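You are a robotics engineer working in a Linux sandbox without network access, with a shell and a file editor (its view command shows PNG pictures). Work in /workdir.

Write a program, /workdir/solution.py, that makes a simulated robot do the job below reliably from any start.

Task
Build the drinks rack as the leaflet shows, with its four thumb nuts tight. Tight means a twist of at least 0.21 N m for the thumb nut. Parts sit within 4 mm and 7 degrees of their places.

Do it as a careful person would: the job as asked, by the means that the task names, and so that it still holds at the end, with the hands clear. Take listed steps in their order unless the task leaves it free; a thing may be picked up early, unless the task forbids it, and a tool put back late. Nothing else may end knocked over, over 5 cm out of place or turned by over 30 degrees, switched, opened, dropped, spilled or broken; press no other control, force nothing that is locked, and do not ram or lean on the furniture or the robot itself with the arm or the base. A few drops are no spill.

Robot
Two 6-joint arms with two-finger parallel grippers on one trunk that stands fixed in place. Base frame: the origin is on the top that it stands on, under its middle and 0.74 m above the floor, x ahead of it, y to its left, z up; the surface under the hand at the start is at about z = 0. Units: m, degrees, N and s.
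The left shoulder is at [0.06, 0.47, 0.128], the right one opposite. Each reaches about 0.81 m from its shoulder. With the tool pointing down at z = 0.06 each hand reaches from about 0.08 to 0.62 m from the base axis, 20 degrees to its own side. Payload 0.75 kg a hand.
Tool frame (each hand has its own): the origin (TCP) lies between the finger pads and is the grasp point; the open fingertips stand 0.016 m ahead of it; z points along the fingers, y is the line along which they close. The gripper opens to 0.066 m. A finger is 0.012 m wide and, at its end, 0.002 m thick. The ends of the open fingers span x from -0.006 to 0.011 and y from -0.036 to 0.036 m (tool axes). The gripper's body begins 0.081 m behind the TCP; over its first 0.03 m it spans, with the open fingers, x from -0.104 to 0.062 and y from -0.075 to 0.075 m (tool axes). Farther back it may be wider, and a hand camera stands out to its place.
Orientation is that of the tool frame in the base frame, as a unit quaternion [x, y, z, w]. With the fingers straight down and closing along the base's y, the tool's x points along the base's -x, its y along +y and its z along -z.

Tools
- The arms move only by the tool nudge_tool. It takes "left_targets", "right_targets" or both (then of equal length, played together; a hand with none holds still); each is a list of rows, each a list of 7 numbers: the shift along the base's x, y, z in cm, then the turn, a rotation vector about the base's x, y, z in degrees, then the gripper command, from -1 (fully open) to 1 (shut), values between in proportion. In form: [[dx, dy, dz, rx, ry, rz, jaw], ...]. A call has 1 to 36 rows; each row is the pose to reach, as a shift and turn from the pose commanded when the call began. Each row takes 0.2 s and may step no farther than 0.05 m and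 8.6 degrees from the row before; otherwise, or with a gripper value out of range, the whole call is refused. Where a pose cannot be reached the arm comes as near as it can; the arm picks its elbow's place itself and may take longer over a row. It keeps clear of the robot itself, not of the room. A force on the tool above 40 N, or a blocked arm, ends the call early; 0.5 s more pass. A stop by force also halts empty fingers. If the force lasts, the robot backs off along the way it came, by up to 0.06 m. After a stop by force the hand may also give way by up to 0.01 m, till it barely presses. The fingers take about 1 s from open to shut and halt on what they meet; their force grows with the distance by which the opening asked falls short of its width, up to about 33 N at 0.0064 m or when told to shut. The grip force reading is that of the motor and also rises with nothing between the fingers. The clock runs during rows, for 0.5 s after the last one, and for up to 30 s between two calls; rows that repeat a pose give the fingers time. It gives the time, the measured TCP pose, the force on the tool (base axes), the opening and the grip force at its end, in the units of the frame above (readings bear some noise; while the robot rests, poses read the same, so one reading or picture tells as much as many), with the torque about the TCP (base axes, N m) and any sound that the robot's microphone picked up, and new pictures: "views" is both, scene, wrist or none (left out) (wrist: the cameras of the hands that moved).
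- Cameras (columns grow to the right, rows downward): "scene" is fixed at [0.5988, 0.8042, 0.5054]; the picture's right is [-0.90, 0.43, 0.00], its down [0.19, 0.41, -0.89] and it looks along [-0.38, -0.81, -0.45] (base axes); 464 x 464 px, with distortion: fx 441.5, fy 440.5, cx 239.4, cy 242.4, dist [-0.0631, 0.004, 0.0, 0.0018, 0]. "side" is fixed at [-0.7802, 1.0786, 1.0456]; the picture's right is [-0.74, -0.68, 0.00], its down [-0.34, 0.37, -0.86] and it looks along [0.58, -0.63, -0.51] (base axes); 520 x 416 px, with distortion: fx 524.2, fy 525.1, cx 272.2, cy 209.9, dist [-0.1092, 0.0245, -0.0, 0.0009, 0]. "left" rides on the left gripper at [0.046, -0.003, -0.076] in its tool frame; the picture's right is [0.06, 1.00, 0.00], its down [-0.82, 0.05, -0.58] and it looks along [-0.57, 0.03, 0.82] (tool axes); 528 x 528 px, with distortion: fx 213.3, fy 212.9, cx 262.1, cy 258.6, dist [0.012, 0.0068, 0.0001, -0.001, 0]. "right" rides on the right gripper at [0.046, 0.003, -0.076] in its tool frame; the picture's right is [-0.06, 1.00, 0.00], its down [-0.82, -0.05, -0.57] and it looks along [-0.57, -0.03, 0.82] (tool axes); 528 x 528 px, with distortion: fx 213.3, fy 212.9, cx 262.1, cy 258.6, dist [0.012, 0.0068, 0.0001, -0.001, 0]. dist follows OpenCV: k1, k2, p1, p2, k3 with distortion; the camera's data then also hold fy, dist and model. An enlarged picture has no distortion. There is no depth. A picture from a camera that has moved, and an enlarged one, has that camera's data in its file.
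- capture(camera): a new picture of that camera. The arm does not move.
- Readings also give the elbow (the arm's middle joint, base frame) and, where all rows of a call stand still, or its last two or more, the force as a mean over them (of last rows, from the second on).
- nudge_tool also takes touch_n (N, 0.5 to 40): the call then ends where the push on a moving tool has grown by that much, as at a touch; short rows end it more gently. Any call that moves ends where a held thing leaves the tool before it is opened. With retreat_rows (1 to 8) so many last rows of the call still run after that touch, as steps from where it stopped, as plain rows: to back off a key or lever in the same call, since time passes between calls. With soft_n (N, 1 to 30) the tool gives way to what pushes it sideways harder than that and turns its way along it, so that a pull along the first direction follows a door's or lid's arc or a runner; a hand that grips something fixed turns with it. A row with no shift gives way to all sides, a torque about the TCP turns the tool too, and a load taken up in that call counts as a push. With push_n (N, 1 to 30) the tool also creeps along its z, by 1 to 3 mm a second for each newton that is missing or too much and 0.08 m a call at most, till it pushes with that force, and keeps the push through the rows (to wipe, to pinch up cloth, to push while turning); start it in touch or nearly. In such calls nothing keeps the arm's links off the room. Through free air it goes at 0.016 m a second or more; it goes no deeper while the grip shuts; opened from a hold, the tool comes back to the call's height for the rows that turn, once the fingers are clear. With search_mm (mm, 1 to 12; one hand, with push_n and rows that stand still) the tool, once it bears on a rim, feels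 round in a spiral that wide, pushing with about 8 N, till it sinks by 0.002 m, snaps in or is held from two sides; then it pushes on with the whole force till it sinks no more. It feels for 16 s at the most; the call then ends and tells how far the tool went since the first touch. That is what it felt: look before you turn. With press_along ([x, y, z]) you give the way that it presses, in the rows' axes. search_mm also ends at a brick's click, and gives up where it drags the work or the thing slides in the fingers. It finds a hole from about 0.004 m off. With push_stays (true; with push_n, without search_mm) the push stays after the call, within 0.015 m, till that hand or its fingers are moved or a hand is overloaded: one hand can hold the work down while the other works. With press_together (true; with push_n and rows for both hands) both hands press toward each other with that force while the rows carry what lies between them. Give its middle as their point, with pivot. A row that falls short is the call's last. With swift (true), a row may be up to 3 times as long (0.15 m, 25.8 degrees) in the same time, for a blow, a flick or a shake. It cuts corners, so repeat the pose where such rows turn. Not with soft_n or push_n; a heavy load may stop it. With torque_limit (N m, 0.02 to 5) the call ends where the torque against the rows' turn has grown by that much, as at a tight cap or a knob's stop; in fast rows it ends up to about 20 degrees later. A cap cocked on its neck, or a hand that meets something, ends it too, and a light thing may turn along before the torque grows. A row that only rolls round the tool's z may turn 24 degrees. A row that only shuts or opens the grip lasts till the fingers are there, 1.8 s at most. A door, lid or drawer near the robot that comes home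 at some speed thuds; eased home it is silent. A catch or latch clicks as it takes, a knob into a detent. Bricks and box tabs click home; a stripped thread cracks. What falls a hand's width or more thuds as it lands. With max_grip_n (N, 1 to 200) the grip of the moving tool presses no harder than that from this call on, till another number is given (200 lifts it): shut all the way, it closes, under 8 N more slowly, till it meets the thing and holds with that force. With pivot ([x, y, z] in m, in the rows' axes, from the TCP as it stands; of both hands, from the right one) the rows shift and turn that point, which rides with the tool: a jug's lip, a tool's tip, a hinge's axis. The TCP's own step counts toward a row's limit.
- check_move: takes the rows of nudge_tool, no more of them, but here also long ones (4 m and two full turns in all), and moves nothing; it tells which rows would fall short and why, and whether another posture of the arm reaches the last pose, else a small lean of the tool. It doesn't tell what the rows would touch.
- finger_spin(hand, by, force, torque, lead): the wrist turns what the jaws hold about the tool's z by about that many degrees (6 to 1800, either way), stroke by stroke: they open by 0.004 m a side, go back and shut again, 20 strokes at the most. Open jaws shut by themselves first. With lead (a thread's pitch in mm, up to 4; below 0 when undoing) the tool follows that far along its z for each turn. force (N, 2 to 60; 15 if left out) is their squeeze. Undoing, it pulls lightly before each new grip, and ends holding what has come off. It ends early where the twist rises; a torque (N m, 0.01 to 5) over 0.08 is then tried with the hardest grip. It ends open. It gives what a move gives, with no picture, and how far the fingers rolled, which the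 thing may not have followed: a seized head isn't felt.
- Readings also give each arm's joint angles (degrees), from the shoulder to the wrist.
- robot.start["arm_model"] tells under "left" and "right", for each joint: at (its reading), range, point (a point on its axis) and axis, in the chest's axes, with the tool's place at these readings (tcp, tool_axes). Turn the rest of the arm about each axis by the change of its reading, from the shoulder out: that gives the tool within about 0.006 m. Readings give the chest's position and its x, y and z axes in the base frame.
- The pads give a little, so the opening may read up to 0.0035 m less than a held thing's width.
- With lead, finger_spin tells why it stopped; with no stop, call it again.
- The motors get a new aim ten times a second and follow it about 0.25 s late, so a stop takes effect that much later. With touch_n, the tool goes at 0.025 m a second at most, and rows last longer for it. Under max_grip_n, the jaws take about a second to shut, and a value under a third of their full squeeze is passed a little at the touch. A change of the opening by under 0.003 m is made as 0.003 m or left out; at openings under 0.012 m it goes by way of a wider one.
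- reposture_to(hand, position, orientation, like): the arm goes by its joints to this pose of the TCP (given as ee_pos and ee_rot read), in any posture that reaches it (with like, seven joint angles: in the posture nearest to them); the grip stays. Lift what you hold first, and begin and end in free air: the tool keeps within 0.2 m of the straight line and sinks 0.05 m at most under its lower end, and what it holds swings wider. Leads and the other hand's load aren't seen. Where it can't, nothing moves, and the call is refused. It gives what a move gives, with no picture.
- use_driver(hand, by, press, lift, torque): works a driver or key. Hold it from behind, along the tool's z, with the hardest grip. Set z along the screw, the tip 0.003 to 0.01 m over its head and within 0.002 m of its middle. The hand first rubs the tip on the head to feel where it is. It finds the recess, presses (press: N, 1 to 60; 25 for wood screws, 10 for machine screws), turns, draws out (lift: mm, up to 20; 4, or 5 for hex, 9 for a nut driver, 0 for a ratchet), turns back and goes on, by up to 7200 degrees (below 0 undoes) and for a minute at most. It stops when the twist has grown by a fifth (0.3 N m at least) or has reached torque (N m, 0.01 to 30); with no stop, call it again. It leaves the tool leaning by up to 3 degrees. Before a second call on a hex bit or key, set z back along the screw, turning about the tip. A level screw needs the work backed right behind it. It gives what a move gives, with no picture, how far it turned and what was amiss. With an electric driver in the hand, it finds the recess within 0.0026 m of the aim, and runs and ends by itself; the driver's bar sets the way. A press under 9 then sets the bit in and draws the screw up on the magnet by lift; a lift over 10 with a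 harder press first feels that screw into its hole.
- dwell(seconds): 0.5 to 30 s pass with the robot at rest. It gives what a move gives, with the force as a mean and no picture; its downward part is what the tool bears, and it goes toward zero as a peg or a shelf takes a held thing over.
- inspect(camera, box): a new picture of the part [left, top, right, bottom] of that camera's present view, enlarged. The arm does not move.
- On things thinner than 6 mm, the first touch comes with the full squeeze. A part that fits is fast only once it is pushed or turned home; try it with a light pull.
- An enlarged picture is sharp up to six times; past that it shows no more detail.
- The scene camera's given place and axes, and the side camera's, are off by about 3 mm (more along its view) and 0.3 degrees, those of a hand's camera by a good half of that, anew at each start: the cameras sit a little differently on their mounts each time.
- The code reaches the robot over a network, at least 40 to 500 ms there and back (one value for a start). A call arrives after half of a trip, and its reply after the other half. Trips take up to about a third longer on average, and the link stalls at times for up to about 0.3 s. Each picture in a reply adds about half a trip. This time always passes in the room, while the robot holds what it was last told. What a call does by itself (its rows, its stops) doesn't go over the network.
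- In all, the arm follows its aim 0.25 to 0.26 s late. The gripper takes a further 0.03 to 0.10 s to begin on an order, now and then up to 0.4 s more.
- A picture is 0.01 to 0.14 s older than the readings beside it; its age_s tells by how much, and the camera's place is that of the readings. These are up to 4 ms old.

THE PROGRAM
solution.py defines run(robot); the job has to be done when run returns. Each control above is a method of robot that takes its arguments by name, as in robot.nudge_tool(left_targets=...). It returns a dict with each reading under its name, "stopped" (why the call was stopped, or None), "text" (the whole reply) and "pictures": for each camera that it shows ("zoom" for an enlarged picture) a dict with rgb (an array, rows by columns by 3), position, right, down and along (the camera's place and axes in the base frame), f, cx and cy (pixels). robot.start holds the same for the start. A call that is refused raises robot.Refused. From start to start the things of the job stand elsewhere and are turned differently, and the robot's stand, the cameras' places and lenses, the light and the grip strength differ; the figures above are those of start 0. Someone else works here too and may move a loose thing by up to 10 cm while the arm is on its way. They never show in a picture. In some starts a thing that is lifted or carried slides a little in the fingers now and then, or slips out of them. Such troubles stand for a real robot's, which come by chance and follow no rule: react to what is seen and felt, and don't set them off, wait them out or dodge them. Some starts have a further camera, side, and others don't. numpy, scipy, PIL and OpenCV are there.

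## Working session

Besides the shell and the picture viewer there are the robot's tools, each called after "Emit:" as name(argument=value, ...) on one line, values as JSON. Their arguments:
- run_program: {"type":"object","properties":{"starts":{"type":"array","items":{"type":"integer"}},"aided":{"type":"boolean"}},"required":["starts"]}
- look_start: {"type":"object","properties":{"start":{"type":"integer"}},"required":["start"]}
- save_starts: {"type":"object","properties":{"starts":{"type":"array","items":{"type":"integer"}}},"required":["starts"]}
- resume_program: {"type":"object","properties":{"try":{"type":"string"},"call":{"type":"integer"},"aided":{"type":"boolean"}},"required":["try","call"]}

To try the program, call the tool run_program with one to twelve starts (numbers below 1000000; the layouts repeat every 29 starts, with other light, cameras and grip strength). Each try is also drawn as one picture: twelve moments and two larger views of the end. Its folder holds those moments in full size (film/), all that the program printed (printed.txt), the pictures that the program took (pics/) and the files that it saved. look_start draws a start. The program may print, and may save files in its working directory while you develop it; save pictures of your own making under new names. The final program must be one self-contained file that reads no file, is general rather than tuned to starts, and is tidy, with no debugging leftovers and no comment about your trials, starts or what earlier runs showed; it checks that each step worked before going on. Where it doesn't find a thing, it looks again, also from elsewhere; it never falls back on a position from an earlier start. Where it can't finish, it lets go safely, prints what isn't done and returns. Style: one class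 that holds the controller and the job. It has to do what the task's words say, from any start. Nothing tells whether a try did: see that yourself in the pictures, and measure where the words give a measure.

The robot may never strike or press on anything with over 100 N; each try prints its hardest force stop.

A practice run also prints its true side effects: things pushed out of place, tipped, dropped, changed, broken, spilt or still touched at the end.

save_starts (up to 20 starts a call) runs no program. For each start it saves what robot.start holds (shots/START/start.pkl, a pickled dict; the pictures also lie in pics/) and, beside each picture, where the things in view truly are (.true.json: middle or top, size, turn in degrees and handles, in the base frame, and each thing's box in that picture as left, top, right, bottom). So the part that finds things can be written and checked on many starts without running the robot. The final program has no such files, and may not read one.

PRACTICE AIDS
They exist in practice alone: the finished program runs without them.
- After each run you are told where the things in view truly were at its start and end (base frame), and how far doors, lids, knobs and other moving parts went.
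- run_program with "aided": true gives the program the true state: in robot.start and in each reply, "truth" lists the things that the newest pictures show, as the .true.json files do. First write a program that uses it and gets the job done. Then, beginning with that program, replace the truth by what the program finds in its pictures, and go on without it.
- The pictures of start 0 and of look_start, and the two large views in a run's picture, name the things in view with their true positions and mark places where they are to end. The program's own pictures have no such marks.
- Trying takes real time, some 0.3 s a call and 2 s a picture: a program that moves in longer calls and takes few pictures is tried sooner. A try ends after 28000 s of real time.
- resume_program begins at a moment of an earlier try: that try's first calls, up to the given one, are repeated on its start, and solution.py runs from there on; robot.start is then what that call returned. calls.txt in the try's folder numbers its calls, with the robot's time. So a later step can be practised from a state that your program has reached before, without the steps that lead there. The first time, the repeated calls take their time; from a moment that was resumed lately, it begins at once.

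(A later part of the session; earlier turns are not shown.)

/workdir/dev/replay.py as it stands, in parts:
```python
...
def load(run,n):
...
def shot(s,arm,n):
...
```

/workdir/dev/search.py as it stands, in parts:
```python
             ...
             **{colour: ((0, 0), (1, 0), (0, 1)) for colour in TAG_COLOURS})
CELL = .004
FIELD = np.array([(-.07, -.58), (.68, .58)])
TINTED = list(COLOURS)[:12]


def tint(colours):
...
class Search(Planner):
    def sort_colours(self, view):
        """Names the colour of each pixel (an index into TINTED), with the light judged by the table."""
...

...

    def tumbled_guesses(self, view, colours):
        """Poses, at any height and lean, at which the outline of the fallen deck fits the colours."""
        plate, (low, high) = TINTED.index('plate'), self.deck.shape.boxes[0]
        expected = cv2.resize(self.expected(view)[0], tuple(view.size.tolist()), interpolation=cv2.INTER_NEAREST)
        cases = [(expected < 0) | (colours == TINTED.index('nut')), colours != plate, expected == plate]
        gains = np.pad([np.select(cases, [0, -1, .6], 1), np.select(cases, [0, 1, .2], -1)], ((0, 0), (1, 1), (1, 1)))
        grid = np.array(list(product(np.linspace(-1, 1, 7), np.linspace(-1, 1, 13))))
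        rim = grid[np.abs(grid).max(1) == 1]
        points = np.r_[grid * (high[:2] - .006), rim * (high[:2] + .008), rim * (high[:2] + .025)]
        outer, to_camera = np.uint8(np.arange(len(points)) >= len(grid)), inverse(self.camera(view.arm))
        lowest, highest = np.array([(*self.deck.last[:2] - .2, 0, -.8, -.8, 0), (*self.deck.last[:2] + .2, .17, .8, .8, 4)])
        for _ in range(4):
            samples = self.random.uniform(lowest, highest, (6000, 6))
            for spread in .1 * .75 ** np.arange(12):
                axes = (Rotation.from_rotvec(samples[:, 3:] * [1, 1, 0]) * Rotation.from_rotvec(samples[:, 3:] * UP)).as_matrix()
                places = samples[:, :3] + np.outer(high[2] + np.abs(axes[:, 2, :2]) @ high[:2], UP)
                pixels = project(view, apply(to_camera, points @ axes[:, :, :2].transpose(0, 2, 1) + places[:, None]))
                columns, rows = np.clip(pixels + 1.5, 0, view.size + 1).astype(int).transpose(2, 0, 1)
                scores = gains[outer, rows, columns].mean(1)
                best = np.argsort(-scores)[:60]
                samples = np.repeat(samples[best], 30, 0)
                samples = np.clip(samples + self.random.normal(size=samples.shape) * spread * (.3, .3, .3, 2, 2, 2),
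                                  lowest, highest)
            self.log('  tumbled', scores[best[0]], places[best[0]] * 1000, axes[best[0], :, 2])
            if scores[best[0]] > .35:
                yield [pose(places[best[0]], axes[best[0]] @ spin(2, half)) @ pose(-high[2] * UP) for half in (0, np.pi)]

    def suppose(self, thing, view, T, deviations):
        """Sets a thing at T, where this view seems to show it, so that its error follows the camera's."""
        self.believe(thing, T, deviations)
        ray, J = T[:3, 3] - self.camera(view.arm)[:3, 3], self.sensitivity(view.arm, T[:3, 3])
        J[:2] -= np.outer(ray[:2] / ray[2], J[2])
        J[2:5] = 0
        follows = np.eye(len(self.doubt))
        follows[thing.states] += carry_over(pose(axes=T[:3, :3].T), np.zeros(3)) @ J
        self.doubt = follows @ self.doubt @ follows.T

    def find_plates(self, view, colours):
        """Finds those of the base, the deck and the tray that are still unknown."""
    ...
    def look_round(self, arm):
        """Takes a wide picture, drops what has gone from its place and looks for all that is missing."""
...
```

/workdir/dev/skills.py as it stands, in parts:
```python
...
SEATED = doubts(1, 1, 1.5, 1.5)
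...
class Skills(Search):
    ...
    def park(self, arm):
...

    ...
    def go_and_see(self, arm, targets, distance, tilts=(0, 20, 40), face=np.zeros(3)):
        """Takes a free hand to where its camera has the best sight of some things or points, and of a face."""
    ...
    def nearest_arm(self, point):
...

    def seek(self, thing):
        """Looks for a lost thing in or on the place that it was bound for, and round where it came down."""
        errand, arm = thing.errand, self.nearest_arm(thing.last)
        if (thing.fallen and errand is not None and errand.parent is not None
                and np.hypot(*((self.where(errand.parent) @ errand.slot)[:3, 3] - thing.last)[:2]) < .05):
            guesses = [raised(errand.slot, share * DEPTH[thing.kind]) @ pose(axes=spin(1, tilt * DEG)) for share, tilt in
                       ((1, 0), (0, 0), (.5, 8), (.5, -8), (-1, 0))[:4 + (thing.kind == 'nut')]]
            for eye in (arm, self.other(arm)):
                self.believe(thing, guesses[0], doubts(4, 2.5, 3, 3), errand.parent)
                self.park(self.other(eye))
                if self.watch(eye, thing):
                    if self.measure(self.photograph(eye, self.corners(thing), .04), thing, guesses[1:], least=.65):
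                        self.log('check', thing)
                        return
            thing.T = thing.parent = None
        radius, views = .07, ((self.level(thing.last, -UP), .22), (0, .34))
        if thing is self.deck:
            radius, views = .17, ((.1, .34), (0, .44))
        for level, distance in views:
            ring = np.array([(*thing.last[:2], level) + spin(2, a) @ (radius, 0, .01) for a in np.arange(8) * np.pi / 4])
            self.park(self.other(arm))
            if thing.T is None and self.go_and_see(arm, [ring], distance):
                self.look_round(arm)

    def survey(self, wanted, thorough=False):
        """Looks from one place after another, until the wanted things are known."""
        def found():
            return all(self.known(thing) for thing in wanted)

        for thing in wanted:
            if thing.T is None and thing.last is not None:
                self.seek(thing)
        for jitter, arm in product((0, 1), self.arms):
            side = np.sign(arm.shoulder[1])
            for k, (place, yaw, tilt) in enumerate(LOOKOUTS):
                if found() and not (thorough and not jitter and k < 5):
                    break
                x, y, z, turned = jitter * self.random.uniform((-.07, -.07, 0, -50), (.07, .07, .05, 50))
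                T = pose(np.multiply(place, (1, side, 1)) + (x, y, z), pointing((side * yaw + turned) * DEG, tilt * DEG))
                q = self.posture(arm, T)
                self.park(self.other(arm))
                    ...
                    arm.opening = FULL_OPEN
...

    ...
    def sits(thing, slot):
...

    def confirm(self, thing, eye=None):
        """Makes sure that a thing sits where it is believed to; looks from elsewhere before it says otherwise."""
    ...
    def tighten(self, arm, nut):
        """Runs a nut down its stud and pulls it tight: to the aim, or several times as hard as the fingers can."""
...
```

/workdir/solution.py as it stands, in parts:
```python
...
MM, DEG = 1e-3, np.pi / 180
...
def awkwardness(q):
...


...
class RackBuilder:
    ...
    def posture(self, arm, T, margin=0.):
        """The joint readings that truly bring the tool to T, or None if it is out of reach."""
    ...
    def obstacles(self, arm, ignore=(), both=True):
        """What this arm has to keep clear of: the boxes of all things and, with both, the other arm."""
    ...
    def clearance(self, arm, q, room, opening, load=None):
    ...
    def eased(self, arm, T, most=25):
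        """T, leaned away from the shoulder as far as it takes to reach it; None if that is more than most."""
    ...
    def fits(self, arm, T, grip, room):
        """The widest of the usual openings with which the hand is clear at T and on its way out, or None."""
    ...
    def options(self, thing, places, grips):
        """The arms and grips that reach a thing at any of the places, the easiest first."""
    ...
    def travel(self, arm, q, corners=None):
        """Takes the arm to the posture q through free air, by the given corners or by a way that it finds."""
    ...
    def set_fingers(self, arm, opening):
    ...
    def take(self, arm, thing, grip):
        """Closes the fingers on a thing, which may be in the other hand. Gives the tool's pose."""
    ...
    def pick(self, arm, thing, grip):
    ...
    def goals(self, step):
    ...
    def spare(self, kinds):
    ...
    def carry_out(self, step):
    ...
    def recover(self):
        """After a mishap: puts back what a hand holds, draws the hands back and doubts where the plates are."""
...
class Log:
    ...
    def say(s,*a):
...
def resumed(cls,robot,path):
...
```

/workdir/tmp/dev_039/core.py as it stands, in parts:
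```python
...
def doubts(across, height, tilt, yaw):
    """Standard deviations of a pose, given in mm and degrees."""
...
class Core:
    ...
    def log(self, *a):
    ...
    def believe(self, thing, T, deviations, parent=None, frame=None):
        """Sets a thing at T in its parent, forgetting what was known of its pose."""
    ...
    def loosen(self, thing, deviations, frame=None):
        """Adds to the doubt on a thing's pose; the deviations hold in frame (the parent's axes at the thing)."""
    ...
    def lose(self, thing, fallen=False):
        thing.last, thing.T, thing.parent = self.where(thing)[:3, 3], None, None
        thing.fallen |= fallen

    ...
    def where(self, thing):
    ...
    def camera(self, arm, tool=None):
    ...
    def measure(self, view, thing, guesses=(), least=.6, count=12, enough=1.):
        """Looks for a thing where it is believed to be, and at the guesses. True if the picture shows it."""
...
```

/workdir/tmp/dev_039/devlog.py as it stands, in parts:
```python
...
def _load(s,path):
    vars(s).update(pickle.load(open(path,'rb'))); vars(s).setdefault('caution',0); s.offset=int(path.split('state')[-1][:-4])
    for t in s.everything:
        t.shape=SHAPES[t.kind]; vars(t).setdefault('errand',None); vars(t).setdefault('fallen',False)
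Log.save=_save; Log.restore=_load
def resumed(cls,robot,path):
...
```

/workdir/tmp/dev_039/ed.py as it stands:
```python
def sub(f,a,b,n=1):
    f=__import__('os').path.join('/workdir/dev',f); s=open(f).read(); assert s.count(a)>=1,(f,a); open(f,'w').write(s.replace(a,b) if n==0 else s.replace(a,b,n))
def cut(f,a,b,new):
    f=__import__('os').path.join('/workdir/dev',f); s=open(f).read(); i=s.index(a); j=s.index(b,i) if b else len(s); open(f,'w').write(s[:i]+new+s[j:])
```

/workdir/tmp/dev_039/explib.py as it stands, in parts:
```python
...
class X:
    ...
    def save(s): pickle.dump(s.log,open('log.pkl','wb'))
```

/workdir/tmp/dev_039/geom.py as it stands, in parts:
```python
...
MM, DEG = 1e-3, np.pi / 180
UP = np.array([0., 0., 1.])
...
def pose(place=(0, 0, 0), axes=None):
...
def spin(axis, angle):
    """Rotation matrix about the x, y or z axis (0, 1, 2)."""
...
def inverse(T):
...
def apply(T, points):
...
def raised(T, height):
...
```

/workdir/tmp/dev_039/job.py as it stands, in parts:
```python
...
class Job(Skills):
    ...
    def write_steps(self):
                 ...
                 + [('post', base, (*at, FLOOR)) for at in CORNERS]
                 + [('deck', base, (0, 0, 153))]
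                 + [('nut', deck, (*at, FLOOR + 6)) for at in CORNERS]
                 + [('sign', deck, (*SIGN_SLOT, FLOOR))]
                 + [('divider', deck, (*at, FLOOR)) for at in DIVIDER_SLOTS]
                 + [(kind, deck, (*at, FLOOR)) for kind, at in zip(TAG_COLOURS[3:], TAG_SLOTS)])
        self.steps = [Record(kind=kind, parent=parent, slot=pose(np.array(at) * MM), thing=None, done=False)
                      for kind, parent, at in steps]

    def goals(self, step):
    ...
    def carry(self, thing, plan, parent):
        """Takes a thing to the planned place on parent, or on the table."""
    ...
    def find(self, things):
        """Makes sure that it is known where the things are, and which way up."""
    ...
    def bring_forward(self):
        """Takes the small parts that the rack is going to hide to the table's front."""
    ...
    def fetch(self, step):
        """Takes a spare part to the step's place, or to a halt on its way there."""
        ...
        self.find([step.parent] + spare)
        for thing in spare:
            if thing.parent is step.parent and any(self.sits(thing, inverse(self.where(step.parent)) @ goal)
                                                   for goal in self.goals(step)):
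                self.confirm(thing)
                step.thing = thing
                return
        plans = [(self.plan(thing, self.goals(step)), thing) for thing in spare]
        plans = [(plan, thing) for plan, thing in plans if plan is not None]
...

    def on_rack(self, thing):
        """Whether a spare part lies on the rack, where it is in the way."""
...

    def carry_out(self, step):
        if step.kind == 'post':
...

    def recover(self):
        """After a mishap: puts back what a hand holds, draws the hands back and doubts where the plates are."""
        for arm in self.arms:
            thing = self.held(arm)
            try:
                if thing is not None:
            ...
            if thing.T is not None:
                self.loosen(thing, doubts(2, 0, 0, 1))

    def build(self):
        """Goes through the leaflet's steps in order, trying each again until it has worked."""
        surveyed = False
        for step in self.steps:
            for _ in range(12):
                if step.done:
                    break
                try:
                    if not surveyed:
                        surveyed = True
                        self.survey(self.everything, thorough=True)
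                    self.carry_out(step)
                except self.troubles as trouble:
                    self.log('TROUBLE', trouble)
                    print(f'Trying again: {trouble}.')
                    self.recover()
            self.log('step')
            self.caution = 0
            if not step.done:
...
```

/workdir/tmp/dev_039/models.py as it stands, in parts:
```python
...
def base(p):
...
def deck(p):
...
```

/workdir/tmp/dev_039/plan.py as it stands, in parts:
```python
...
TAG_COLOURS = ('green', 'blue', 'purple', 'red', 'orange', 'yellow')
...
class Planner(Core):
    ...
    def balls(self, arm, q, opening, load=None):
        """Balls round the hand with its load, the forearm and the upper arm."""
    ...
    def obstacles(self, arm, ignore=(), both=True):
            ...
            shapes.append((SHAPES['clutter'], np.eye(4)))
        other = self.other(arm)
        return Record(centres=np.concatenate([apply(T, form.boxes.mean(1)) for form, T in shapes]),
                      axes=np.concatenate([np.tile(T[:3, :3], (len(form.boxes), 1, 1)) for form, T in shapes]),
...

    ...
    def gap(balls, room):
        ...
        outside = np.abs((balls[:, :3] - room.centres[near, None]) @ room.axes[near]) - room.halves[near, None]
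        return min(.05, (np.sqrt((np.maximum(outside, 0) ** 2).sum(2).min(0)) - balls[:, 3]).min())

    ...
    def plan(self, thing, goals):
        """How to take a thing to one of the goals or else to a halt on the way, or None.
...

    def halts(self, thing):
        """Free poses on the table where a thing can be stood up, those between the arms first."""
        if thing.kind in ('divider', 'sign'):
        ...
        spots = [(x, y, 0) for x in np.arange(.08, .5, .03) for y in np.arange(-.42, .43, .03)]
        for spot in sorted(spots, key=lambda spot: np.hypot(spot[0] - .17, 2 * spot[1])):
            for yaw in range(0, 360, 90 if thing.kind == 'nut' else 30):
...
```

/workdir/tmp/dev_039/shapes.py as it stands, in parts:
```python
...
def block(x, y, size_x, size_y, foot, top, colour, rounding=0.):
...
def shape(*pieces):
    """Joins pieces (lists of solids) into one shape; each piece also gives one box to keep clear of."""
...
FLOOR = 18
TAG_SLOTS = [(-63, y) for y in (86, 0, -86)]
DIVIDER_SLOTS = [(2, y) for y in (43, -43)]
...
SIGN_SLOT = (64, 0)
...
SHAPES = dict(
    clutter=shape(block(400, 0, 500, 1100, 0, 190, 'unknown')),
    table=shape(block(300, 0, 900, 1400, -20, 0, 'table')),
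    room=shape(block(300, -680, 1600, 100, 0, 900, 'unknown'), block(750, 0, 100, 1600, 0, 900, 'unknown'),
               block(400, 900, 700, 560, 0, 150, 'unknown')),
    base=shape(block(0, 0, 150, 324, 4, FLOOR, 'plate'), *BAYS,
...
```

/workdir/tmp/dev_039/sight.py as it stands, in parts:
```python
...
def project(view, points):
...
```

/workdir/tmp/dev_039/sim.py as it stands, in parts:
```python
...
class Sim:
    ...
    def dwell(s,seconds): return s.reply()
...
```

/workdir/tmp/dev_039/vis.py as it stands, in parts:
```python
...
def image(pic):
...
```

View /workdir/tmp/t.png

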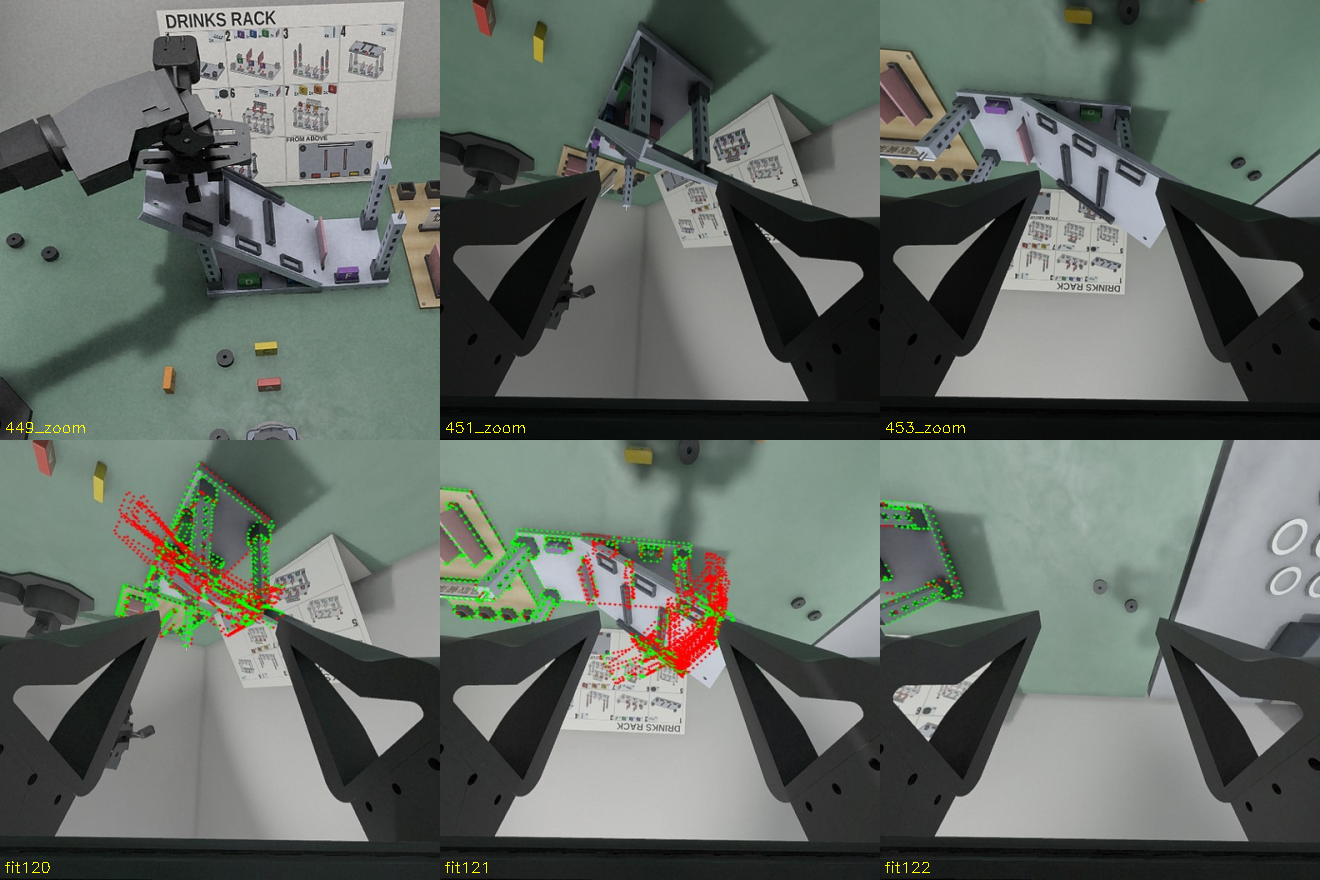

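```bash
cd /workdir/dev; grep -n "\.last" *.py | grep -v "^t_\|^tp" | cut -c1-170; cat > /tmp/e.py <<'E'
import sys; sys.path.insert(0,'/workdir/dev')
from ed import *
S='/workdir/dev/search.py'; K='/workdir/dev/skills.py'; C='/workdir/dev/core.py'; P='/workdir/dev/plan.py'
sub(C,"thing.last, thing.T, thing.parent = self.where(thing)[:3, 3], None, None","thing.last, thing.T, thing.parent = self.where(thing), None, None")
cut(S,"    def tumbled_guesses","    def suppose(",'''    def tumbled_guesses(self, view, colours):
        """Poses near where the deck fell, at any height and lean, at which it accounts best for the picture."""
        plate, high, last = TINTED.index('plate'), self.deck.shape.boxes[0, 1], self.deck.last
        expected = cv2.resize(self.expected(view)[0], tuple(view.size.tolist()), interpolation=cv2.INTER_NEAREST)
        cover = np.select([(expected < 0) | (colours == TINTED.index('nut')), colours != plate, expected == plate],
                          [0, -1, .2], 1)
        light = np.log(view.image.mean(2))
        dark = np.clip(cv2.morphologyEx(light, cv2.MORPH_BLACKHAT, np.ones((17, 17))) - .2, 0, .6) * (expected >= 0)
        face = np.array(list(product(np.linspace(-.9, .9, 8), np.linspace(-.95, .95, 16), (1,)))) * high
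        walls = np.array([(x, y, FLOOR + 5) for x, y in WALL_POINTS]) * MM
        points, to_camera = np.r_[face, walls] - high[2] * UP, inverse(self.camera(view.arm))
        heading = spin(2, np.arctan2(last[1, 0], last[0, 0]))
        for width in (1, 1, 2, 4):
            prior = np.array([.02 * width, .08, .06, .4, .1 * width, .12 * width])
            samples = self.random.normal(size=(6000, 6)) * prior + (0, 0, .05, 0, 0, 0)
            for spread in .5 * .8 ** np.arange(14):
                axes = heading @ Rotation.from_euler('yxz', samples[:, [4, 3, 5]]).as_matrix()
                places = last[:3, 3] * [1, 1, 0] + samples[:, :3] @ heading.T
                places[:, 2] = np.abs(places[:, 2]) + high[2] + np.abs(axes[:, 2, :2]) @ high[:2]
                seen = apply(to_camera, points @ axes.transpose(0, 2, 1) + places[:, None])
                columns, rows = np.clip(project(view, seen) + 1.5, 0, view.size + 1).astype(int).transpose(2, 0, 1)
                size = -(seen @ (to_camera[:3, :3] @ axes[:, :, 2:]))[..., 0] / np.linalg.norm(seen, axis=2) ** 3
                lines = np.pad(cv2.GaussianBlur(dark, (0, 0), 1 + 12 * spread), 1)
                scores = ((np.pad(cover, 1)[rows, columns] * np.clip(size, 0, 40))[:, :len(face)].mean(1) / 12
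                          + lines[rows, columns][:, len(face):].mean(1) * 3 - lines[rows, columns][:, :len(face)].mean(1) * 3
                          - .01 * ((samples / prior) ** 2).sum(1) - (size.min(1) < 1))
                best = np.argsort(-scores)[:80]
                samples = np.repeat(samples[best], 25, 0)
                samples += self.random.normal(size=samples.shape) * spread * (.04, .06, .05, .3, .2, .2)
            self.log('  tumbled', scores[best[0]], places[best[0]] * 1000, axes[best[0], :, 2])
            if scores[best[0]] > .1:
                yield [pose(places[best[0]], axes[best[0]] @ spin(2, half)) @ pose(-high[2] * UP) for half in (0, np.pi)]

''')
sub(S,"CELL = .004\n","""CELL = .004
WALL_POINTS = ([(x, y + side) for _, y in DIVIDER_SLOTS for x in range(-38, 43, 16) for side in (-3, 3)]
               + [(SIGN_SLOT[0], y) for y in range(-72, 73, 12)]
               + [(x + a, y + b) for x, y in TAG_SLOTS for a in (-8, 8) for b in (-16, 0, 16)])
""")
cut(K,"    def seek(self, thing):","            guesses = [raised(errand.slot",'''    def seek(self, thing):
        """Looks for a lost thing in or on the place that it was bound for, and round where it came down."""
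        errand, last = thing.errand, thing.last[:3, 3]
        arm = self.nearest_arm(last)
        if (thing.fallen and errand is not None and errand.parent is not None
                and np.hypot(*((self.where(errand.parent) @ errand.slot)[:3, 3] - last)[:2]) < .05):
''')
cut(K,"        radius, views = .07,","    def survey",'''        radius, views = .07, ((arm, self.level(last, -UP), .22), (arm, 0, .34))
        if thing is self.deck:
            radius, views = .17, ((arm, 0, .4), (self.other(arm), 0, .4))
        for eye, level, distance in views:
            ring = np.array([(*last[:2], level) + spin(2, a) @ (radius, 0, .01) for a in np.arange(8) * np.pi / 4])
            self.park(self.other(eye))
            if thing.T is None and self.go_and_see(eye, [ring], distance, face=UP * (thing is self.deck)):
                self.look_round(eye)

''')
sub(P,"""        other = self.other(arm)
        return Record(centres""","""        if self.deck.T is None and self.deck.fallen:
            shapes.append((SHAPES['heap'], self.deck.last))
        other = self.other(arm)
        return Record(centres""")
sub(P,"""        return min(.05, (np.sqrt((np.maximum(outside, 0) ** 2).sum(2).min(0)) - balls[:, 3]).min())""",
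"""        distance = np.sqrt((np.maximum(outside, 0) ** 2).sum(2).min(0))
        if not distance.all():
            distance += np.minimum(outside.max(2).min(0), 0)
        return min(.05, (distance - balls[:, 3]).min())""")
sub('/workdir/dev/shapes.py',"    table=shape(","    heap=shape(block(0, 0, 200, 400, -400, 65, 'unknown')),\n    table=shape(")
sub('/workdir/dev/devlog.py',"vars(t).setdefault('fallen',False)","vars(t).setdefault('fallen',False)\n        if t.last is not None and t.last.ndim==1: t.last=pose(t.last)")
E
python3 /tmp/e.py; cat > /tmp/a.py <<'E'
import sys; sys.path.insert(0,'/workdir/dev')
from replay import *
for call in (403,405,409,411,413):
    s=load('040_start16',401); s.deck.last=pose(s.deck.last[:3,3],s.base.T[:3,:3]); t0=time.time()
    v=shot(s,s.left,call); s.measure(v,s.tray,count=100); c=s.sort_colours(v); s.find_plates(v,c)
    print('==',call,None if s.deck.T is None else (s.deck.T[:3,3]*1000,s.deck.T[:3,2]),time.time()-t0)
E
python3 /tmp/a.py | cut -c1-150
```

```text
core.py:98:        thing.last, thing.T, thing.parent = self.where(thing)[:3, 3], None, None
explib.py:10:        s.jaw={'left':-1,'right':-1}; s.last=t; s.log=[]
explib.py:19:        s.st[hand]=(np.array(p),R); s.last=r
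explib.py:26:        s.log.append(dict(name=name,cam=cam,pic=p,read={k:v for k,v in s.last.items() if k!='pictures'},reply={k:v for k,v in r.items() if k!='pictures'}))
search.py:74:        lowest, highest = np.array([(*self.deck.last[:2] - .2, 0, -.8, -.8, 0), (*self.deck.last[:2] + .2, .17, .8, .8, 4)])
skills.py:106:        errand, arm = thing.errand, self.nearest_arm(thing.last)
skills.py:108:                and np.hypot(*((self.where(errand.parent) @ errand.slot)[:3, 3] - thing.last)[:2]) < .05):
skills.py:119:        radius, views = .07, ((self.level(thing.last, -UP), .22), (0, .34))
skills.py:123:            ring = np.array([(*thing.last[:2], level) + spin(2, a) @ (radius, 0, .01) for a in np.arange(8) * np.pi / 4])
skills.py:134:            if thing.T is None and thing.last is not None:
  pic120 left tray score 0.87 n 194 surprise 0.4 [-0.03  0.6  -0.23 -0.05  0.06 -0.04] 
  tumbled 0.4132534405809853 [347.43 -70.8   78.9 ] [0.07 0.33 0.94]
  tumbled 0.4235906934355015 [347.23 -70.61  78.96] [0.06 0.33 0.94]
  tumbled 0.43054229607928474 [420.5  -57.53 101.97] [0.05 0.29 0.96]
  pic120 left deck score 0.28 n 351 surprise 1.1 [-1.9   2.69 -1.51 -2.61 -0.67  2.33] 
  pic120 left deck score 0.26 n 320 surprise 1.6 [-1.79  0.93  1.32 -2.66  0.86 -4.49] 
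  tumbled 0.4567583446354474 [422.7  -62.08  99.06] [0.08 0.28 0.96]
  pic120 left deck score 0.27 n 324 surprise 1.3 [ 5.91  2.82  2.67  0.63  1.29 -0.45] 
  pic120 left deck score 0.27 n 343 surprise 0.8 [-4.58 -1.66  0.34 -0.21 -0.02 -0.51] 
== 403 None 4.939398765563965
  pic120 left tray score 0.95 n 257 surprise 0.4 [-0.19 -0.75 -0.13  0.03  0.04  0.02] 
  tumbled 1.2153679739999266 [354.66  15.87 129.02] [-0.02 -0.63  0.78]
  pic120 left deck score 0.83 n 423 surprise 1.1 [ 1.38  3.18 -6.43  0.47  1.15 -0.32] 
  pic120 left deck score 0.63 n 403 surprise 1.2 [ 1.44  4.91 -6.91 -0.64  0.89 -0.02] 
  pic120 left deck score 0.83 n 423 surprise 1.1 [ 1.38  3.18 -6.43  0.47  1.15 -0.32] 
== 405 (array([351.2 ,  28.54, 121.24]), array([-0.  , -0.63,  0.77])) 1.892949104309082
  pic120 left tray score 0.65 n 80 surprise 0.2 [-0.41 -0.29 -0.41  0.   -0.04  0.02] REJECT
  tumbled 0.6352979452682758 [352.27  16.09 132.36] [-0.04 -0.61  0.79]
  pic120 left deck score 0.75 n 461 surprise 1.1 [ 0.31  0.92 -4.35  1.78  1.82 -0.87] 
  pic120 left deck score 0.56 n 496 surprise 1.0 [-0.39  3.08 -6.37  0.51  1.43  0.43] 
  pic120 left deck score 0.75 n 461 surprise 1.1 [ 0.31  0.92 -4.35  1.78  1.82 -0.87] 
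== 409 (array([350.71,  28.65, 122.21]), array([-0.  , -0.63,  0.78])) 2.81203031539917
  pic120 left tray score 0.77 n 242 surprise 0.2 [ 0.17 -0.08 -0.12 -0.   -0.09  0.08] 
  tumbled 0.3532333901560124 [329.   -36.52  85.59] [ 0.01 -0.36  0.93]
  pic120 left deck score 0.29 n 370 surprise 0.8 [ 0.55  1.88 -3.57  0.96  0.13 -1.48] 
  pic120 left deck score 0.25 n 319 surprise 0.8 [ 0.06  0.46 -2.6   1.36  0.08 -1.58] 
  tumbled 0.3454986537985017 [329.09 -33.98  89.25] [ 0.02 -0.37  0.93]
  pic120 left deck score 0.30 n 304 surprise 1.0 [ 2.01  2.38  1.51  0.24 -2.24 -2.57] 
  pic120 left deck score 0.27 n 335 surprise 2.4 [ -1.78 -14.     0.7   -0.34  -0.18  -3.53] 
  tumbled 0.36510709874376385 [327.82 -31.67  92.83] [ 0.07 -0.37  0.92]
  pic120 left deck score 0.35 n 268 surprise 2.8 [ 11.16 -14.71   1.42  -0.55   0.59  -0.71] 
  pic120 left deck score 0.32 n 275 surprise 0.9 [ 3.45  0.99 -0.87  1.51 -2.26 -1.46] 
  tumbled 0.4149329310631186 [342.16 -51.47  72.33] [ 0.44 -0.39  0.81]
== 411 None 5.831969738006592
  pic120 left tray score 0.90 n 175 surprise 0.4 [ 0.86  0.29 -0.11 -0.03 -0.03  0.07] 
  tumbled 0.2465780557008435 [346.6  -40.42  94.47] [-0.02 -0.45  0.89]
  pic120 left deck score 0.47 n 281 surprise 1.6 [-3.43  6.33  3.94  1.74  3.25  1.97] 
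  pic120 left deck score 0.44 n 336 surprise 2.1 [-3.3   0.46  1.04 -1.54  5.55 -1.75] 
  tumbled 0.24120838279833093 [351.52 -47.94  79.98] [ 0.   -0.38  0.93]
  tumbled 0.2698300141682728 [326.78   0.27 143.33] [ 0.08 -0.4   0.91]
  pic120 left deck score 0.37 n 352 surprise 1.8 [ 2.21  4.32  1.19  1.11  2.22 -3.36] 
  pic120 left deck score 0.39 n 323 surprise 1.8 [ 3.13  3.54  1.38  1.62  2.69 -2.81] 
  tumbled 0.2679112094352922 [323.     6.53 153.45] [ 0.05 -0.47  0.88]
  pic120 left deck score 0.43 n 397 surprise 2.4 [ 0.99  5.1   3.96 -2.33  6.8   0.13] 
  pic120 left deck score 0.42 n 356 surprise 2.1 [ 1.6   5.99  0.43 -1.16  6.11  0.29] 
== 413 None 5.705955505371094
```

```bash
cd /workdir; cat > /tmp/tail.py <<'E'
def settle(s,st):
    for _ in range(6):
        if st.done: break
        try: s.carry_out(st)
        except s.troubles as e: s.say('TROUBLE',e); s.recover()
    s.say('RESULT',st.done); s.save()
def drop_at(s,st,e,dx):
    d=s.deck; st.done=False; st.thing=None; goal=pose(s.base.T[:3,:3]@(dx,e,.044))@s.goals(st)[0]
    o=[o for o in s.options(d,[s.where(d)],s.grips['deck']) if s.posture(o.arm,goal@o.grip.T,.03) is not None][0]; arm=o.arm; s.park(s.other(arm))
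    d.errand=Record(arm=arm,parent=s.base,slot=st.slot); s.pick(arm,d,o.grip)
    s.travel(arm,s.posture(arm,goal@o.grip.T)); s.say('DROPPING',e,dx)
    try: s.set_fingers(arm,.02)
    except RuntimeError as t: s.say('TROUBLE',t)
    s.peek((.36,.05,.1),f'drop{s.robot.calls}',130); s.recover(); s.save()
def run(robot):
    s=resumed(X,robot,'/workdir/runs/034_start16/state384.pkl'); st=s.steps[9]
    try:
        for e,dx in DROPS:
            drop_at(s,st,e,dx); settle(s,st)
            if not st.done: break
    except Exception: s.say(traceback.format_exc())
DROPS=((.22,0),(.004,.005),(.035,0),(.16,.003),(.34,0),(.07,0))
E
python3 dev/build.py debug /tmp/tail.py; python3 -c "import ast;ast.parse(open('/workdir/solution.py').read())" && echo ok
```

```text
ok
```

Emit:
resume_program(try="034_start16", call=384, aided=true)

```text
start 16: the program ran to its end; ended at 1195 s after 379 calls; force stops 0; side effects: none; picture: runs/041_start16/film.png
truly, at the start (base frame, m): upper deck middle [0.369, 0.243, 0.015], turned 2.0 degrees; rack post middle [0.495, -0.303, 0.091], turned -90.0 degrees; bay divider middle [0.295, -0.312, 0.033], turned -90.0 degrees; rack post middle [0.495, -0.361, 0.091], turned -90.0 degrees; bay divider middle [0.295, -0.364, 0.033], turned -90.0 degrees; rack post middle [0.495, -0.419, 0.091], turned -90.0 degrees; bay divider middle [0.295, -0.416, 0.033], turned -90.0 degrees; rack post middle [0.495, -0.477, 0.091], turned -90.0 degrees; bay divider middle [0.295, -0.468, 0.033], turned -90.0 degrees; red bay tag middle [0.476, 0.065, 0.015], turned -175.0 degrees; orange bay tag middle [0.132, 0.155, 0.015], turned 176.0 degrees; yellow bay tag middle [0.476, -0.09, 0.015], turned -25.0 degrees; green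 bay tag middle [0.254, 0.401, 0.015], turned 76.0 degrees; blue bay tag middle [0.142, -0.091, 0.015], turned -96.0 degrees; purple bay tag middle [0.17, -0.348, 0.015], turned 49.0 degrees; drinks sign middle [0.405, -0.39, 0.038], turned -90.0 degrees
truly, at the end (base frame, m): upper deck middle [0.361, -0.066, 0.169], turned -90.0 degrees; rack post middle [0.304, -0.21, 0.101], turned 1.0 degrees; bay divider middle [0.295, -0.312, 0.033], turned -90.0 degrees; rack post middle [0.416, -0.21, 0.101], turned -90.0 degrees; bay divider middle [0.295, -0.364, 0.033], turned -90.0 degrees; rack post middle [0.416, 0.08, 0.101], turned -90.0 degrees; bay divider middle [0.362, -0.106, 0.043], turned -90.0 degrees; rack post middle [0.304, 0.08, 0.101], turned 0.0 degrees; bay divider middle [0.362, -0.022, 0.043], turned -90.0 degrees; red bay tag middle [0.113, -0.002, 0.015], turned 90.0 degrees; orange bay tag middle [0.132, 0.155, 0.015], turned 176.0 degrees; yellow bay tag middle [0.174, 0.0, 0.015], turned 91.0 degrees; green bay tag middle [0.298, 0.021, 0.033], turned 90.0 degrees; blue bay tag middle [0.298, -0.065, 0.033], turned -90.0 degrees; purple bay tag middle [0.297, -0.148, 0.037], turned 91.0 degrees; drinks sign middle [0.405, -0.39, 0.038], turned -90.0 degrees
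```

```bash
cd /workdir; grep -E "DROP|TROUBLE|RESULT|tumbled|PLAN|placed|END ON|GONE|FOUND|Traceback|Error|REPLY|short" runs/041_start16/out.txt | cut -c1-170; python3 dev/tile.py 3 400 $(ls runs/041_start16/drop*.png | sort -V)
```

```text
 598.7 #14 DROPPING 0.22 0
 600.5 #15 TROUBLE the deck slipped out of the fingers
 609.8 #22   tumbled 1.7026870816647 [368.27 228.91 103.33] [-0.04  0.49  0.87]
 617.2 #23 PLAN deck left left tilt -60 0.012 11.4 False [365.67 218.63  79.19] [355.82 -65.93 152.97]
 640.3 #36 END ON True
 677.6 #59   short [ 1.05 -1.94  2.29 -0.17  0.15  0.29]
 684.5 #63   placed [-0.53 -0.72  0.85  0.05  0.13  0.22]
 684.5 #63 RESULT True
 712.2 #77 DROPPING 0.004 0.005
 714.0 #78 TROUBLE the deck slipped out of the fingers
 722.6 #85 PLAN deck right right tilt 0 0.012 0.2 False [360.06 -63.61 169.65] [355.97 -65.17 152.99]
 764.5 #118   short [ 0.13  0.99  0.99  0.02 -0.15  0.04]
 770.4 #122   placed [ 1.03  1.34  0.89 -0.03 -0.02 -0.03]
 770.4 #122 RESULT True
 792.4 #135 DROPPING 0.035 0
 794.3 #136 TROUBLE the deck slipped out of the fingers
 829.0 #149   tumbled 1.4127548341479843 [367.12 -62.69 115.34] [ 0.07 -0.5   0.86]
 835.0 #150 PLAN deck right right tilt 10 0.012 0.4 False [366.89 -49.09  95.96] [355.65 -65.48 152.99]
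 874.8 #180   short [-1.12  1.17  1.35 -0.04 -0.16 -0.1 ]
 880.7 #184   placed [-0.44  1.15  1.01 -0.1  -0.17 -0.14]
 880.7 #184 RESULT True
 905.5 #197 DROPPING 0.16 0.003
 907.6 #198 TROUBLE the deck slipped out of the fingers
 915.5 #205   tumbled 1.2843429382059213 [303.89 255.98  37.35] [-0.05  0.08  1.  ]
 922.5 #206 PLAN deck left left tilt 30 0.012 2.6 False [305.07 254.04  16.05] [355.62 -66.32 152.99]
 938.1 #218 END ON True
 973.7 #241   short [-2.8  -0.99  0.97 -0.11 -0.14  0.13]
 980.8 #245   placed [ 0.74 -0.8   0.84  0.01 -0.08  0.37]
 980.8 #245 RESULT True
1011.5 #262 DROPPING 0.34 0
1013.5 #263   REPLY left None ['heard: thud']
1013.5 #263 TROUBLE the deck slipped out of the fingers
1022.8 #270   tumbled 1.2246162308235193 [359.5  272.79  28.  ] [-0.02  0.01  1.  ]
1028.2 #271 PLAN deck left left tilt 30 0.012 2.9 False [360.1  273.57   0.94] [355.57 -66.97 153.  ]
1047.3 #287 END ON True
1082.1 #310   short [-3.84 -1.31  1.5  -0.12 -0.05 -0.12]
1089.0 #314   placed [-0.35 -1.15  0.89  0.05 -0.24  0.31]
1089.0 #314 RESULT True
1118.0 #331 DROPPING 0.07 0
1119.9 #332 TROUBLE the deck slipped out of the fingers
1136.8 #340   tumbled 1.4231602425328211 [349.47 -58.55 112.13] [ 0.02 -0.48  0.88]
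1145.0 #341 PLAN deck right right tilt 0 0.012 0.2 False [348.9  -47.36  99.27] [355.94 -65.67 153.01]
1188.8 #375   short [-0.66 -1.02  1.24 -0.06 -0.18 -0.31]
1194.7 #379   placed [ 0.22 -0.52  1.15 -0.06 -0.2  -0.29]
1194.7 #379 RESULT True
```

View /workdir/tmp/t.png

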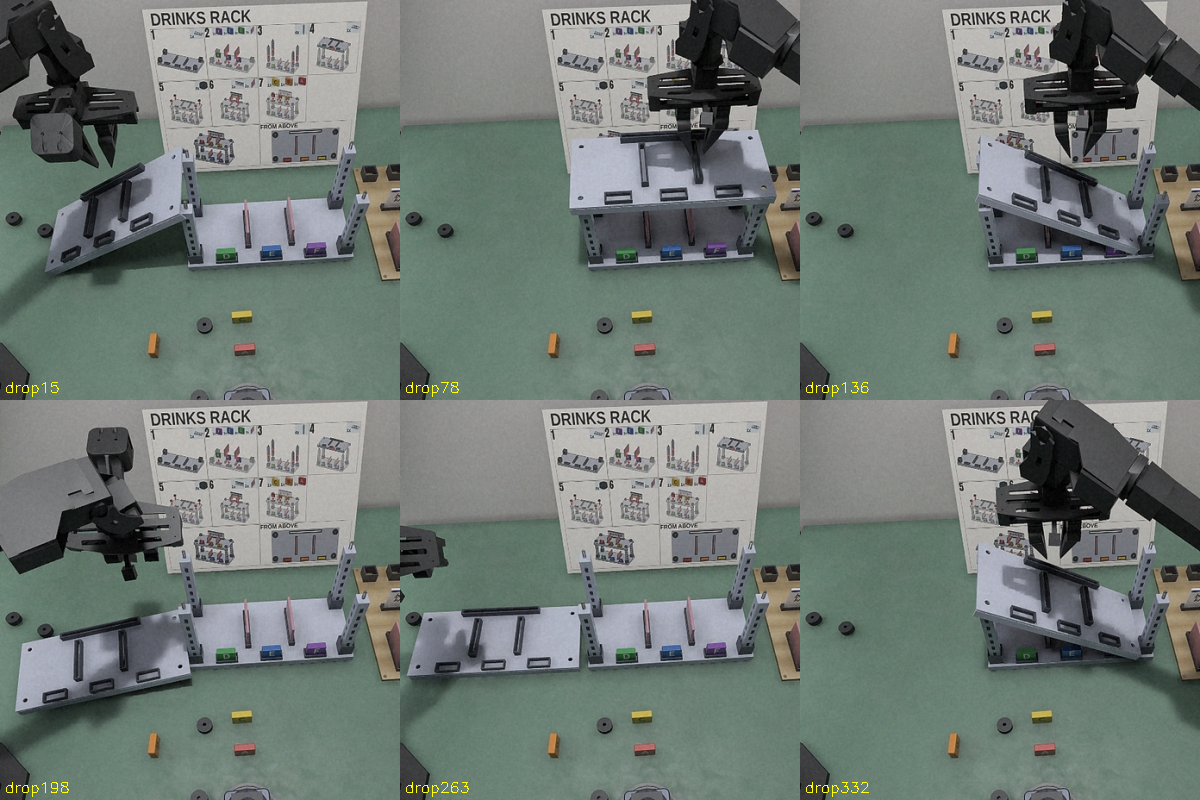

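```bash
cd /workdir/dev; cat > /tmp/e.py <<'E'
import sys; sys.path.insert(0,'/workdir/dev')
from ed import *
J='/workdir/dev/job.py'; P='/workdir/dev/plan.py'; K='/workdir/dev/skills.py'
sub(J,"""                 + [('deck', base, (0, 0, 153))]
""","""                 + [('check', base, (0, 0, 0)), ('deck', base, (0, 0, 153))]
""")
sub(J,"""zip(TAG_COLOURS[3:], TAG_SLOTS)])
        self.steps = [Record(kind=kind, parent=parent, slot=pose(np.array(at) * MM), thing=None, done=False)
""","""zip(TAG_COLOURS[3:], TAG_SLOTS)]
                 + [('check', deck, (0, 0, 0))])
        self.steps = [Record(kind=kind, parent=parent, slot=pose(np.array(at) * MM), thing=None, done=False, tries=0)
""")
cut(J,"    def carry_out(self, step):","    def recover(self):",'''    def clear_rack(self):
        """Sets the deck down on the table if it has fallen among the lower parts."""
        self.find([self.deck])
        if self.deck.parent is None and self.on_rack(self.deck):
            plan = self.plan(self.deck, list(islice(self.halts(self.deck, (.33, .28)), 40)))
            if plan is None:
                raise RuntimeError('the fallen deck is out of reach')
            self.carry(self.deck, plan, None)

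    def check(self, parent):
        """Looks over the parts that stand on a plate, and takes up the step of any that has left its place again."""
        for step in self.steps:
            if step.parent is parent and step.done and step.kind not in ('check', 'deck', 'nut'):
                thing = step.thing
                self.believe(thing, thing.errand.slot, SEATED, parent)
                near = [arm for arm in self.arms if self.seen(arm, self.where(arm), thing) > .4
                        and np.linalg.norm((self.camera(arm) - self.where(thing))[:3, 3]) < .3]
                step.thing, step.done = None, False
                self.confirm(thing, near[0] if near else None)
                step.thing, step.done = thing, True

    def carry_out(self, step):
        if step.kind == 'check':
            self.clear_rack()
            if step.parent is self.deck or self.deck.parent is None:
                self.check(step.parent)
            step.done = True
            return
        if step.kind == 'post':
            self.bring_forward()
        if step.thing is None or step.thing.T is None:
            step.thing = None
            self.fetch(step)
        if step.thing is not None:
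            if step.kind == 'nut':
                self.tighten(step.thing.errand.arm, step.thing)
            step.done = True

''')
sub(J,"""                self.loosen(thing, doubts(2, 0, 0, 1))

""","""                self.loosen(thing, doubts(2, 0, 0, 1))
        for step in self.steps:
            if step.kind == 'check' and self.deck.fallen:
                step.done = False

""")
cut(J,"        surveyed = False\n","        for arm in self.arms:\n            try:\n                self.park(arm)",'''        surveyed = False
        while (step := next((step for step in self.steps if not step.done), None)) and step.tries < 14:
            step.tries += 1
            try:
                if not surveyed:
                    surveyed = True
                    self.survey(self.everything, thorough=True)
                self.carry_out(step)
            except self.troubles as trouble:
                self.log('TROUBLE', trouble)
                print(f'Trying again: {trouble}.')
                self.recover()
            if step.done:
                self.caution = 0
                self.log('step')
''')
sub(P,'''    def halts(self, thing):
        """Free poses on the table where a thing can be stood up, those between the arms first."""''','''    def halts(self, thing, near=(.17, 0)):
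        """Free poses on the table where a thing can be stood up, the nearest first."""''')
sub(P,"np.hypot(spot[0] - .17, 2 * spot[1])","np.hypot(spot[0] - near[0], 2 * (spot[1] - near[1]))")
sub(J,"""                self.confirm(thing)
                step.thing = thing
                return
""","""                thing.errand.slot = next(slot for slot in slots if self.sits(thing, slot))
                self.confirm(thing)
                step.thing = thing
                return
""")
sub(J,"""        for thing in spare:
            if thing.parent is step.parent and any(self.sits(thing, inverse(self.where(step.parent)) @ goal)
                                                   for goal in self.goals(step)):
""","""        slots = [inverse(self.where(step.parent)) @ goal for goal in self.goals(step)]
        for thing in spare:
            if thing.parent is step.parent and any(self.sits(thing, slot) for slot in slots):
""")
sub('/workdir/dev/devlog.py',"    for t in s.everything:\n        t.shape","""    if len(s.steps)==20:
        s.steps.insert(9,Record(kind='check',parent=s.base,slot=np.eye(4),thing=None,done=s.steps[9].done)); s.steps.append(Record(kind='check',parent=s.deck,slot=np.eye(4),thing=None,done=False))
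    for st in s.steps: vars(st).setdefault('tries',0)
    for t in s.everything:
        t.shape""")
E
python3 /tmp/e.py; sed -n 95,175p job.py; grep -n "def confirm" -A28 skills.py
```

```text
        return (np.abs((inverse(self.base.T) @ self.where(thing))[:2, 3]) < self.base.shape.high[:2]).all()

    def clear_rack(self):
        """Sets the deck down on the table if it has fallen among the lower parts."""
        self.find([self.deck])
        if self.deck.parent is None and self.on_rack(self.deck):
            plan = self.plan(self.deck, list(islice(self.halts(self.deck, (.33, .28)), 40)))
            if plan is None:
                raise RuntimeError('the fallen deck is out of reach')
            self.carry(self.deck, plan, None)

    def check(self, parent):
        """Looks over the parts that stand on a plate, and takes up the step of any that has left its place again."""
        for step in self.steps:
            if step.parent is parent and step.done and step.kind not in ('check', 'deck', 'nut'):
                thing = step.thing
                self.believe(thing, thing.errand.slot, SEATED, parent)
                near = [arm for arm in self.arms if self.seen(arm, self.where(arm), thing) > .4
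                        and np.linalg.norm((self.camera(arm) - self.where(thing))[:3, 3]) < .3]
                step.thing, step.done = None, False
                self.confirm(thing, near[0] if near else None)
                step.thing, step.done = thing, True

    def carry_out(self, step):
        if step.kind == 'check':
            self.clear_rack()
            if step.parent is self.deck or self.deck.parent is None:
                self.check(step.parent)
            step.done = True
            return
        if step.kind == 'post':
            self.bring_forward()
        if step.thing is None or step.thing.T is None:
            step.thing = None
            self.fetch(step)
        if step.thing is not None:
            if step.kind == 'nut':
                self.tighten(step.thing.errand.arm, step.thing)
            step.done = True

    def recover(self):
        """After a mishap: puts back what a hand holds, draws the hands back and doubts where the plates are."""
        for arm in self.arms:
            thing = self.held(arm)
            try:
                if thing is not None:
                    self.put(arm, thing, *thing.origin)
            except self.troubles as trouble:
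                self.log('TROUBLE in recovery', trouble)
                if thing.parent is arm:
                    self.lose(thing, fallen=True)
            try:
                if self.clearance(arm, arm.q, self.obstacles(arm), arm.width) < .02 or arm.opening < .01:
                    self.let_go(arm)
            except self.troubles as trouble:
                self.log('TROUBLE in recovery', trouble)
                arm.lost = True
        for thing in (self.base, self.tray):
            if thing.T is not None:
                self.loosen(thing, doubts(2, 0, 0, 1))
        for step in self.steps:
            if step.kind == 'check' and self.deck.fallen:
                step.done = False

    def build(self):
        """Goes through the leaflet's steps in order, trying each again until it has worked."""
        surveyed = False
        while (step := next((step for step in self.steps if not step.done), None)) and step.tries < 14:
            step.tries += 1
            try:
                if not surveyed:
                    surveyed = True
                    self.survey(self.everything, thorough=True)
                self.carry_out(step)
            except self.troubles as trouble:
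                self.log('TROUBLE', trouble)
                print(f'Trying again: {trouble}.')
                self.recover()
            if step.done:
                self.caution = 0
                self.log('step')
399:    def confirm(self, thing, eye=None):
400-        """Makes sure that a thing sits where it is believed to; looks from elsewhere before it says otherwise."""
401-        parent, slot, seen = thing.parent, thing.T, None
402-        nearest = self.nearest_arm(self.where(thing)[:3, 3])
403-        for attempt, eye in list(enumerate((eye, nearest, self.other(nearest))))[eye is None:]:
404-            self.believe(thing, slot, SEATED, parent)
405-            if attempt:
406-                self.park(self.other(eye))
407-                if not self.watch(eye, thing):
408-                    continue
409-            view = self.photograph(eye, self.corners(thing), .03)
410-            if parent is not None:
411-                self.track(view, parent)
412-            if self.measure(view, thing, [raised(slot, .005)] * (thing.kind in FACES)):
413-                seen = thing.T
414-                self.log('check', thing)
415-                self.log('  placed', untwist(inverse(slot) @ thing.T, middle_of(thing)) * U)
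416-                if parent is None or self.sits(thing, slot):
417-                    return
418-        if seen is None:
419-            self.lose(thing, fallen=True)
420-        else:
421-            self.believe(thing, seen, SEATED, parent)
422-        raise RuntimeError(f'the {thing.kind} does not sit in its place')
423-
424-    # ------------------------------------------------------------ nuts
425-
426-    def roll(self, arm, angle, step=6 * DEG, **options):
427-        """Turns the wrist until it reads angle, nodding so that a gripped nut stays in place. False if stopped."""
```

```bash
cd /workdir; cat > /tmp/common.py <<'E'
def upto(s,n):
    while (st:=next((st for st in s.steps[:n] if not st.done),None)) and st.tries<8:
        st.tries+=1
        try: s.carry_out(st)
        except s.troubles as e: s.say('TROUBLE',e); s.recover()
    s.say('RESULT',st is None); s.save(); return st is None
def release(s,arm,at,half):
    try: s.set_fingers(arm,arm.width+.012)
    except RuntimeError as t: s.say('TROUBLE',t)
    s.robot.dwell(seconds=1); s.peek(at,f'drop{s.robot.calls}',half); s.recover(); s.save()
def drop_near(s,st,off):
    st.done=False; st.thing=None
    p,th=min([(p,t) for t in s.spare([st.kind]) for p in [s.plan(t,s.goals(st))] if p is not None],key=lambda e:e[0].cost)
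    if p.halt: s.carry(th,p,None); p=s.plan(th,s.goals(st))
    arm=p.take.arm; s.park(s.other(arm)); th.errand=Record(arm=arm,parent=st.parent,slot=inverse(s.where(st.parent))@p.place); s.pick(arm,th,p.take.grip)
    s.travel(arm,s.posture(arm,s.eased(arm,pose(off)@p.place@p.take.grip.T))); s.say('DROPPING',th.kind,off); release(s,arm,(.33,.0,.1),150)
def flip_drop(s,th,place):
    here=s.where(th); kind=th.kind
    os_=[o for o in s.options(th,[here],s.grips[kind]) if o.grip.tilt>=20 and o.grip.width<.03 and s.fits(o.arm,here@o.grip.T,o.grip,s.obstacles(o.arm,[th],both=False))]
    o=max(os_,key=lambda o:o.grip.tilt-o.cost); arm=o.arm; s.park(s.other(arm)); th.errand=Record(arm=arm,parent=None,slot=here)
    s.pick(arm,th,o.grip); room=s.obstacles(arm); best=[]
    for yaw,yaw2,z,flip in product(range(0,360,20),range(0,360,30),(.04,.06,.09,.12,.16),(140,125,110,95,80)):
        P=pose((*place,z),spin(2,yaw*DEG)@spin(0,flip*DEG)@spin(2,yaw2*DEG)); q=s.posture(arm,P@o.grip.T,3*DEG)
        if q is not None and s.clearance(arm,q,room,.06,s.load(arm))>.015: best.append((z*30+awkwardness(q)*.2-flip/10,(z,flip),q))
    best.sort(key=lambda b:b[0]); s.say('DROPPING',kind,best[0][1]); s.travel(arm,best[0][2]); release(s,arm,(*place,0),70)
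E
cat /tmp/common.py - > /tmp/tail.py <<'E'
def run(robot):
    s=resumed(X,robot,'/workdir/runs/034_start16/state384.pkl')
    try:
        upto(s,10); drop_near(s,s.steps[10],(0,.05,.044))
        if not upto(s,11): return
        drop_near(s,s.steps[11],(.004,.0,.035))
        if not upto(s,12): return
        drop_near(s,s.steps[12],(.02,-.04,.035))
        if not upto(s,13): return
        flip_drop(s,max(s.spare(['nut']),key=lambda t:t.T[1,3]),(.22,.3)); upto(s,15)
    except Exception: s.say(traceback.format_exc())
E
python3 dev/build.py debug /tmp/tail.py; python3 -c "import ast;ast.parse(open('/workdir/solution.py').read())" && echo ok
```

```text
ok
```

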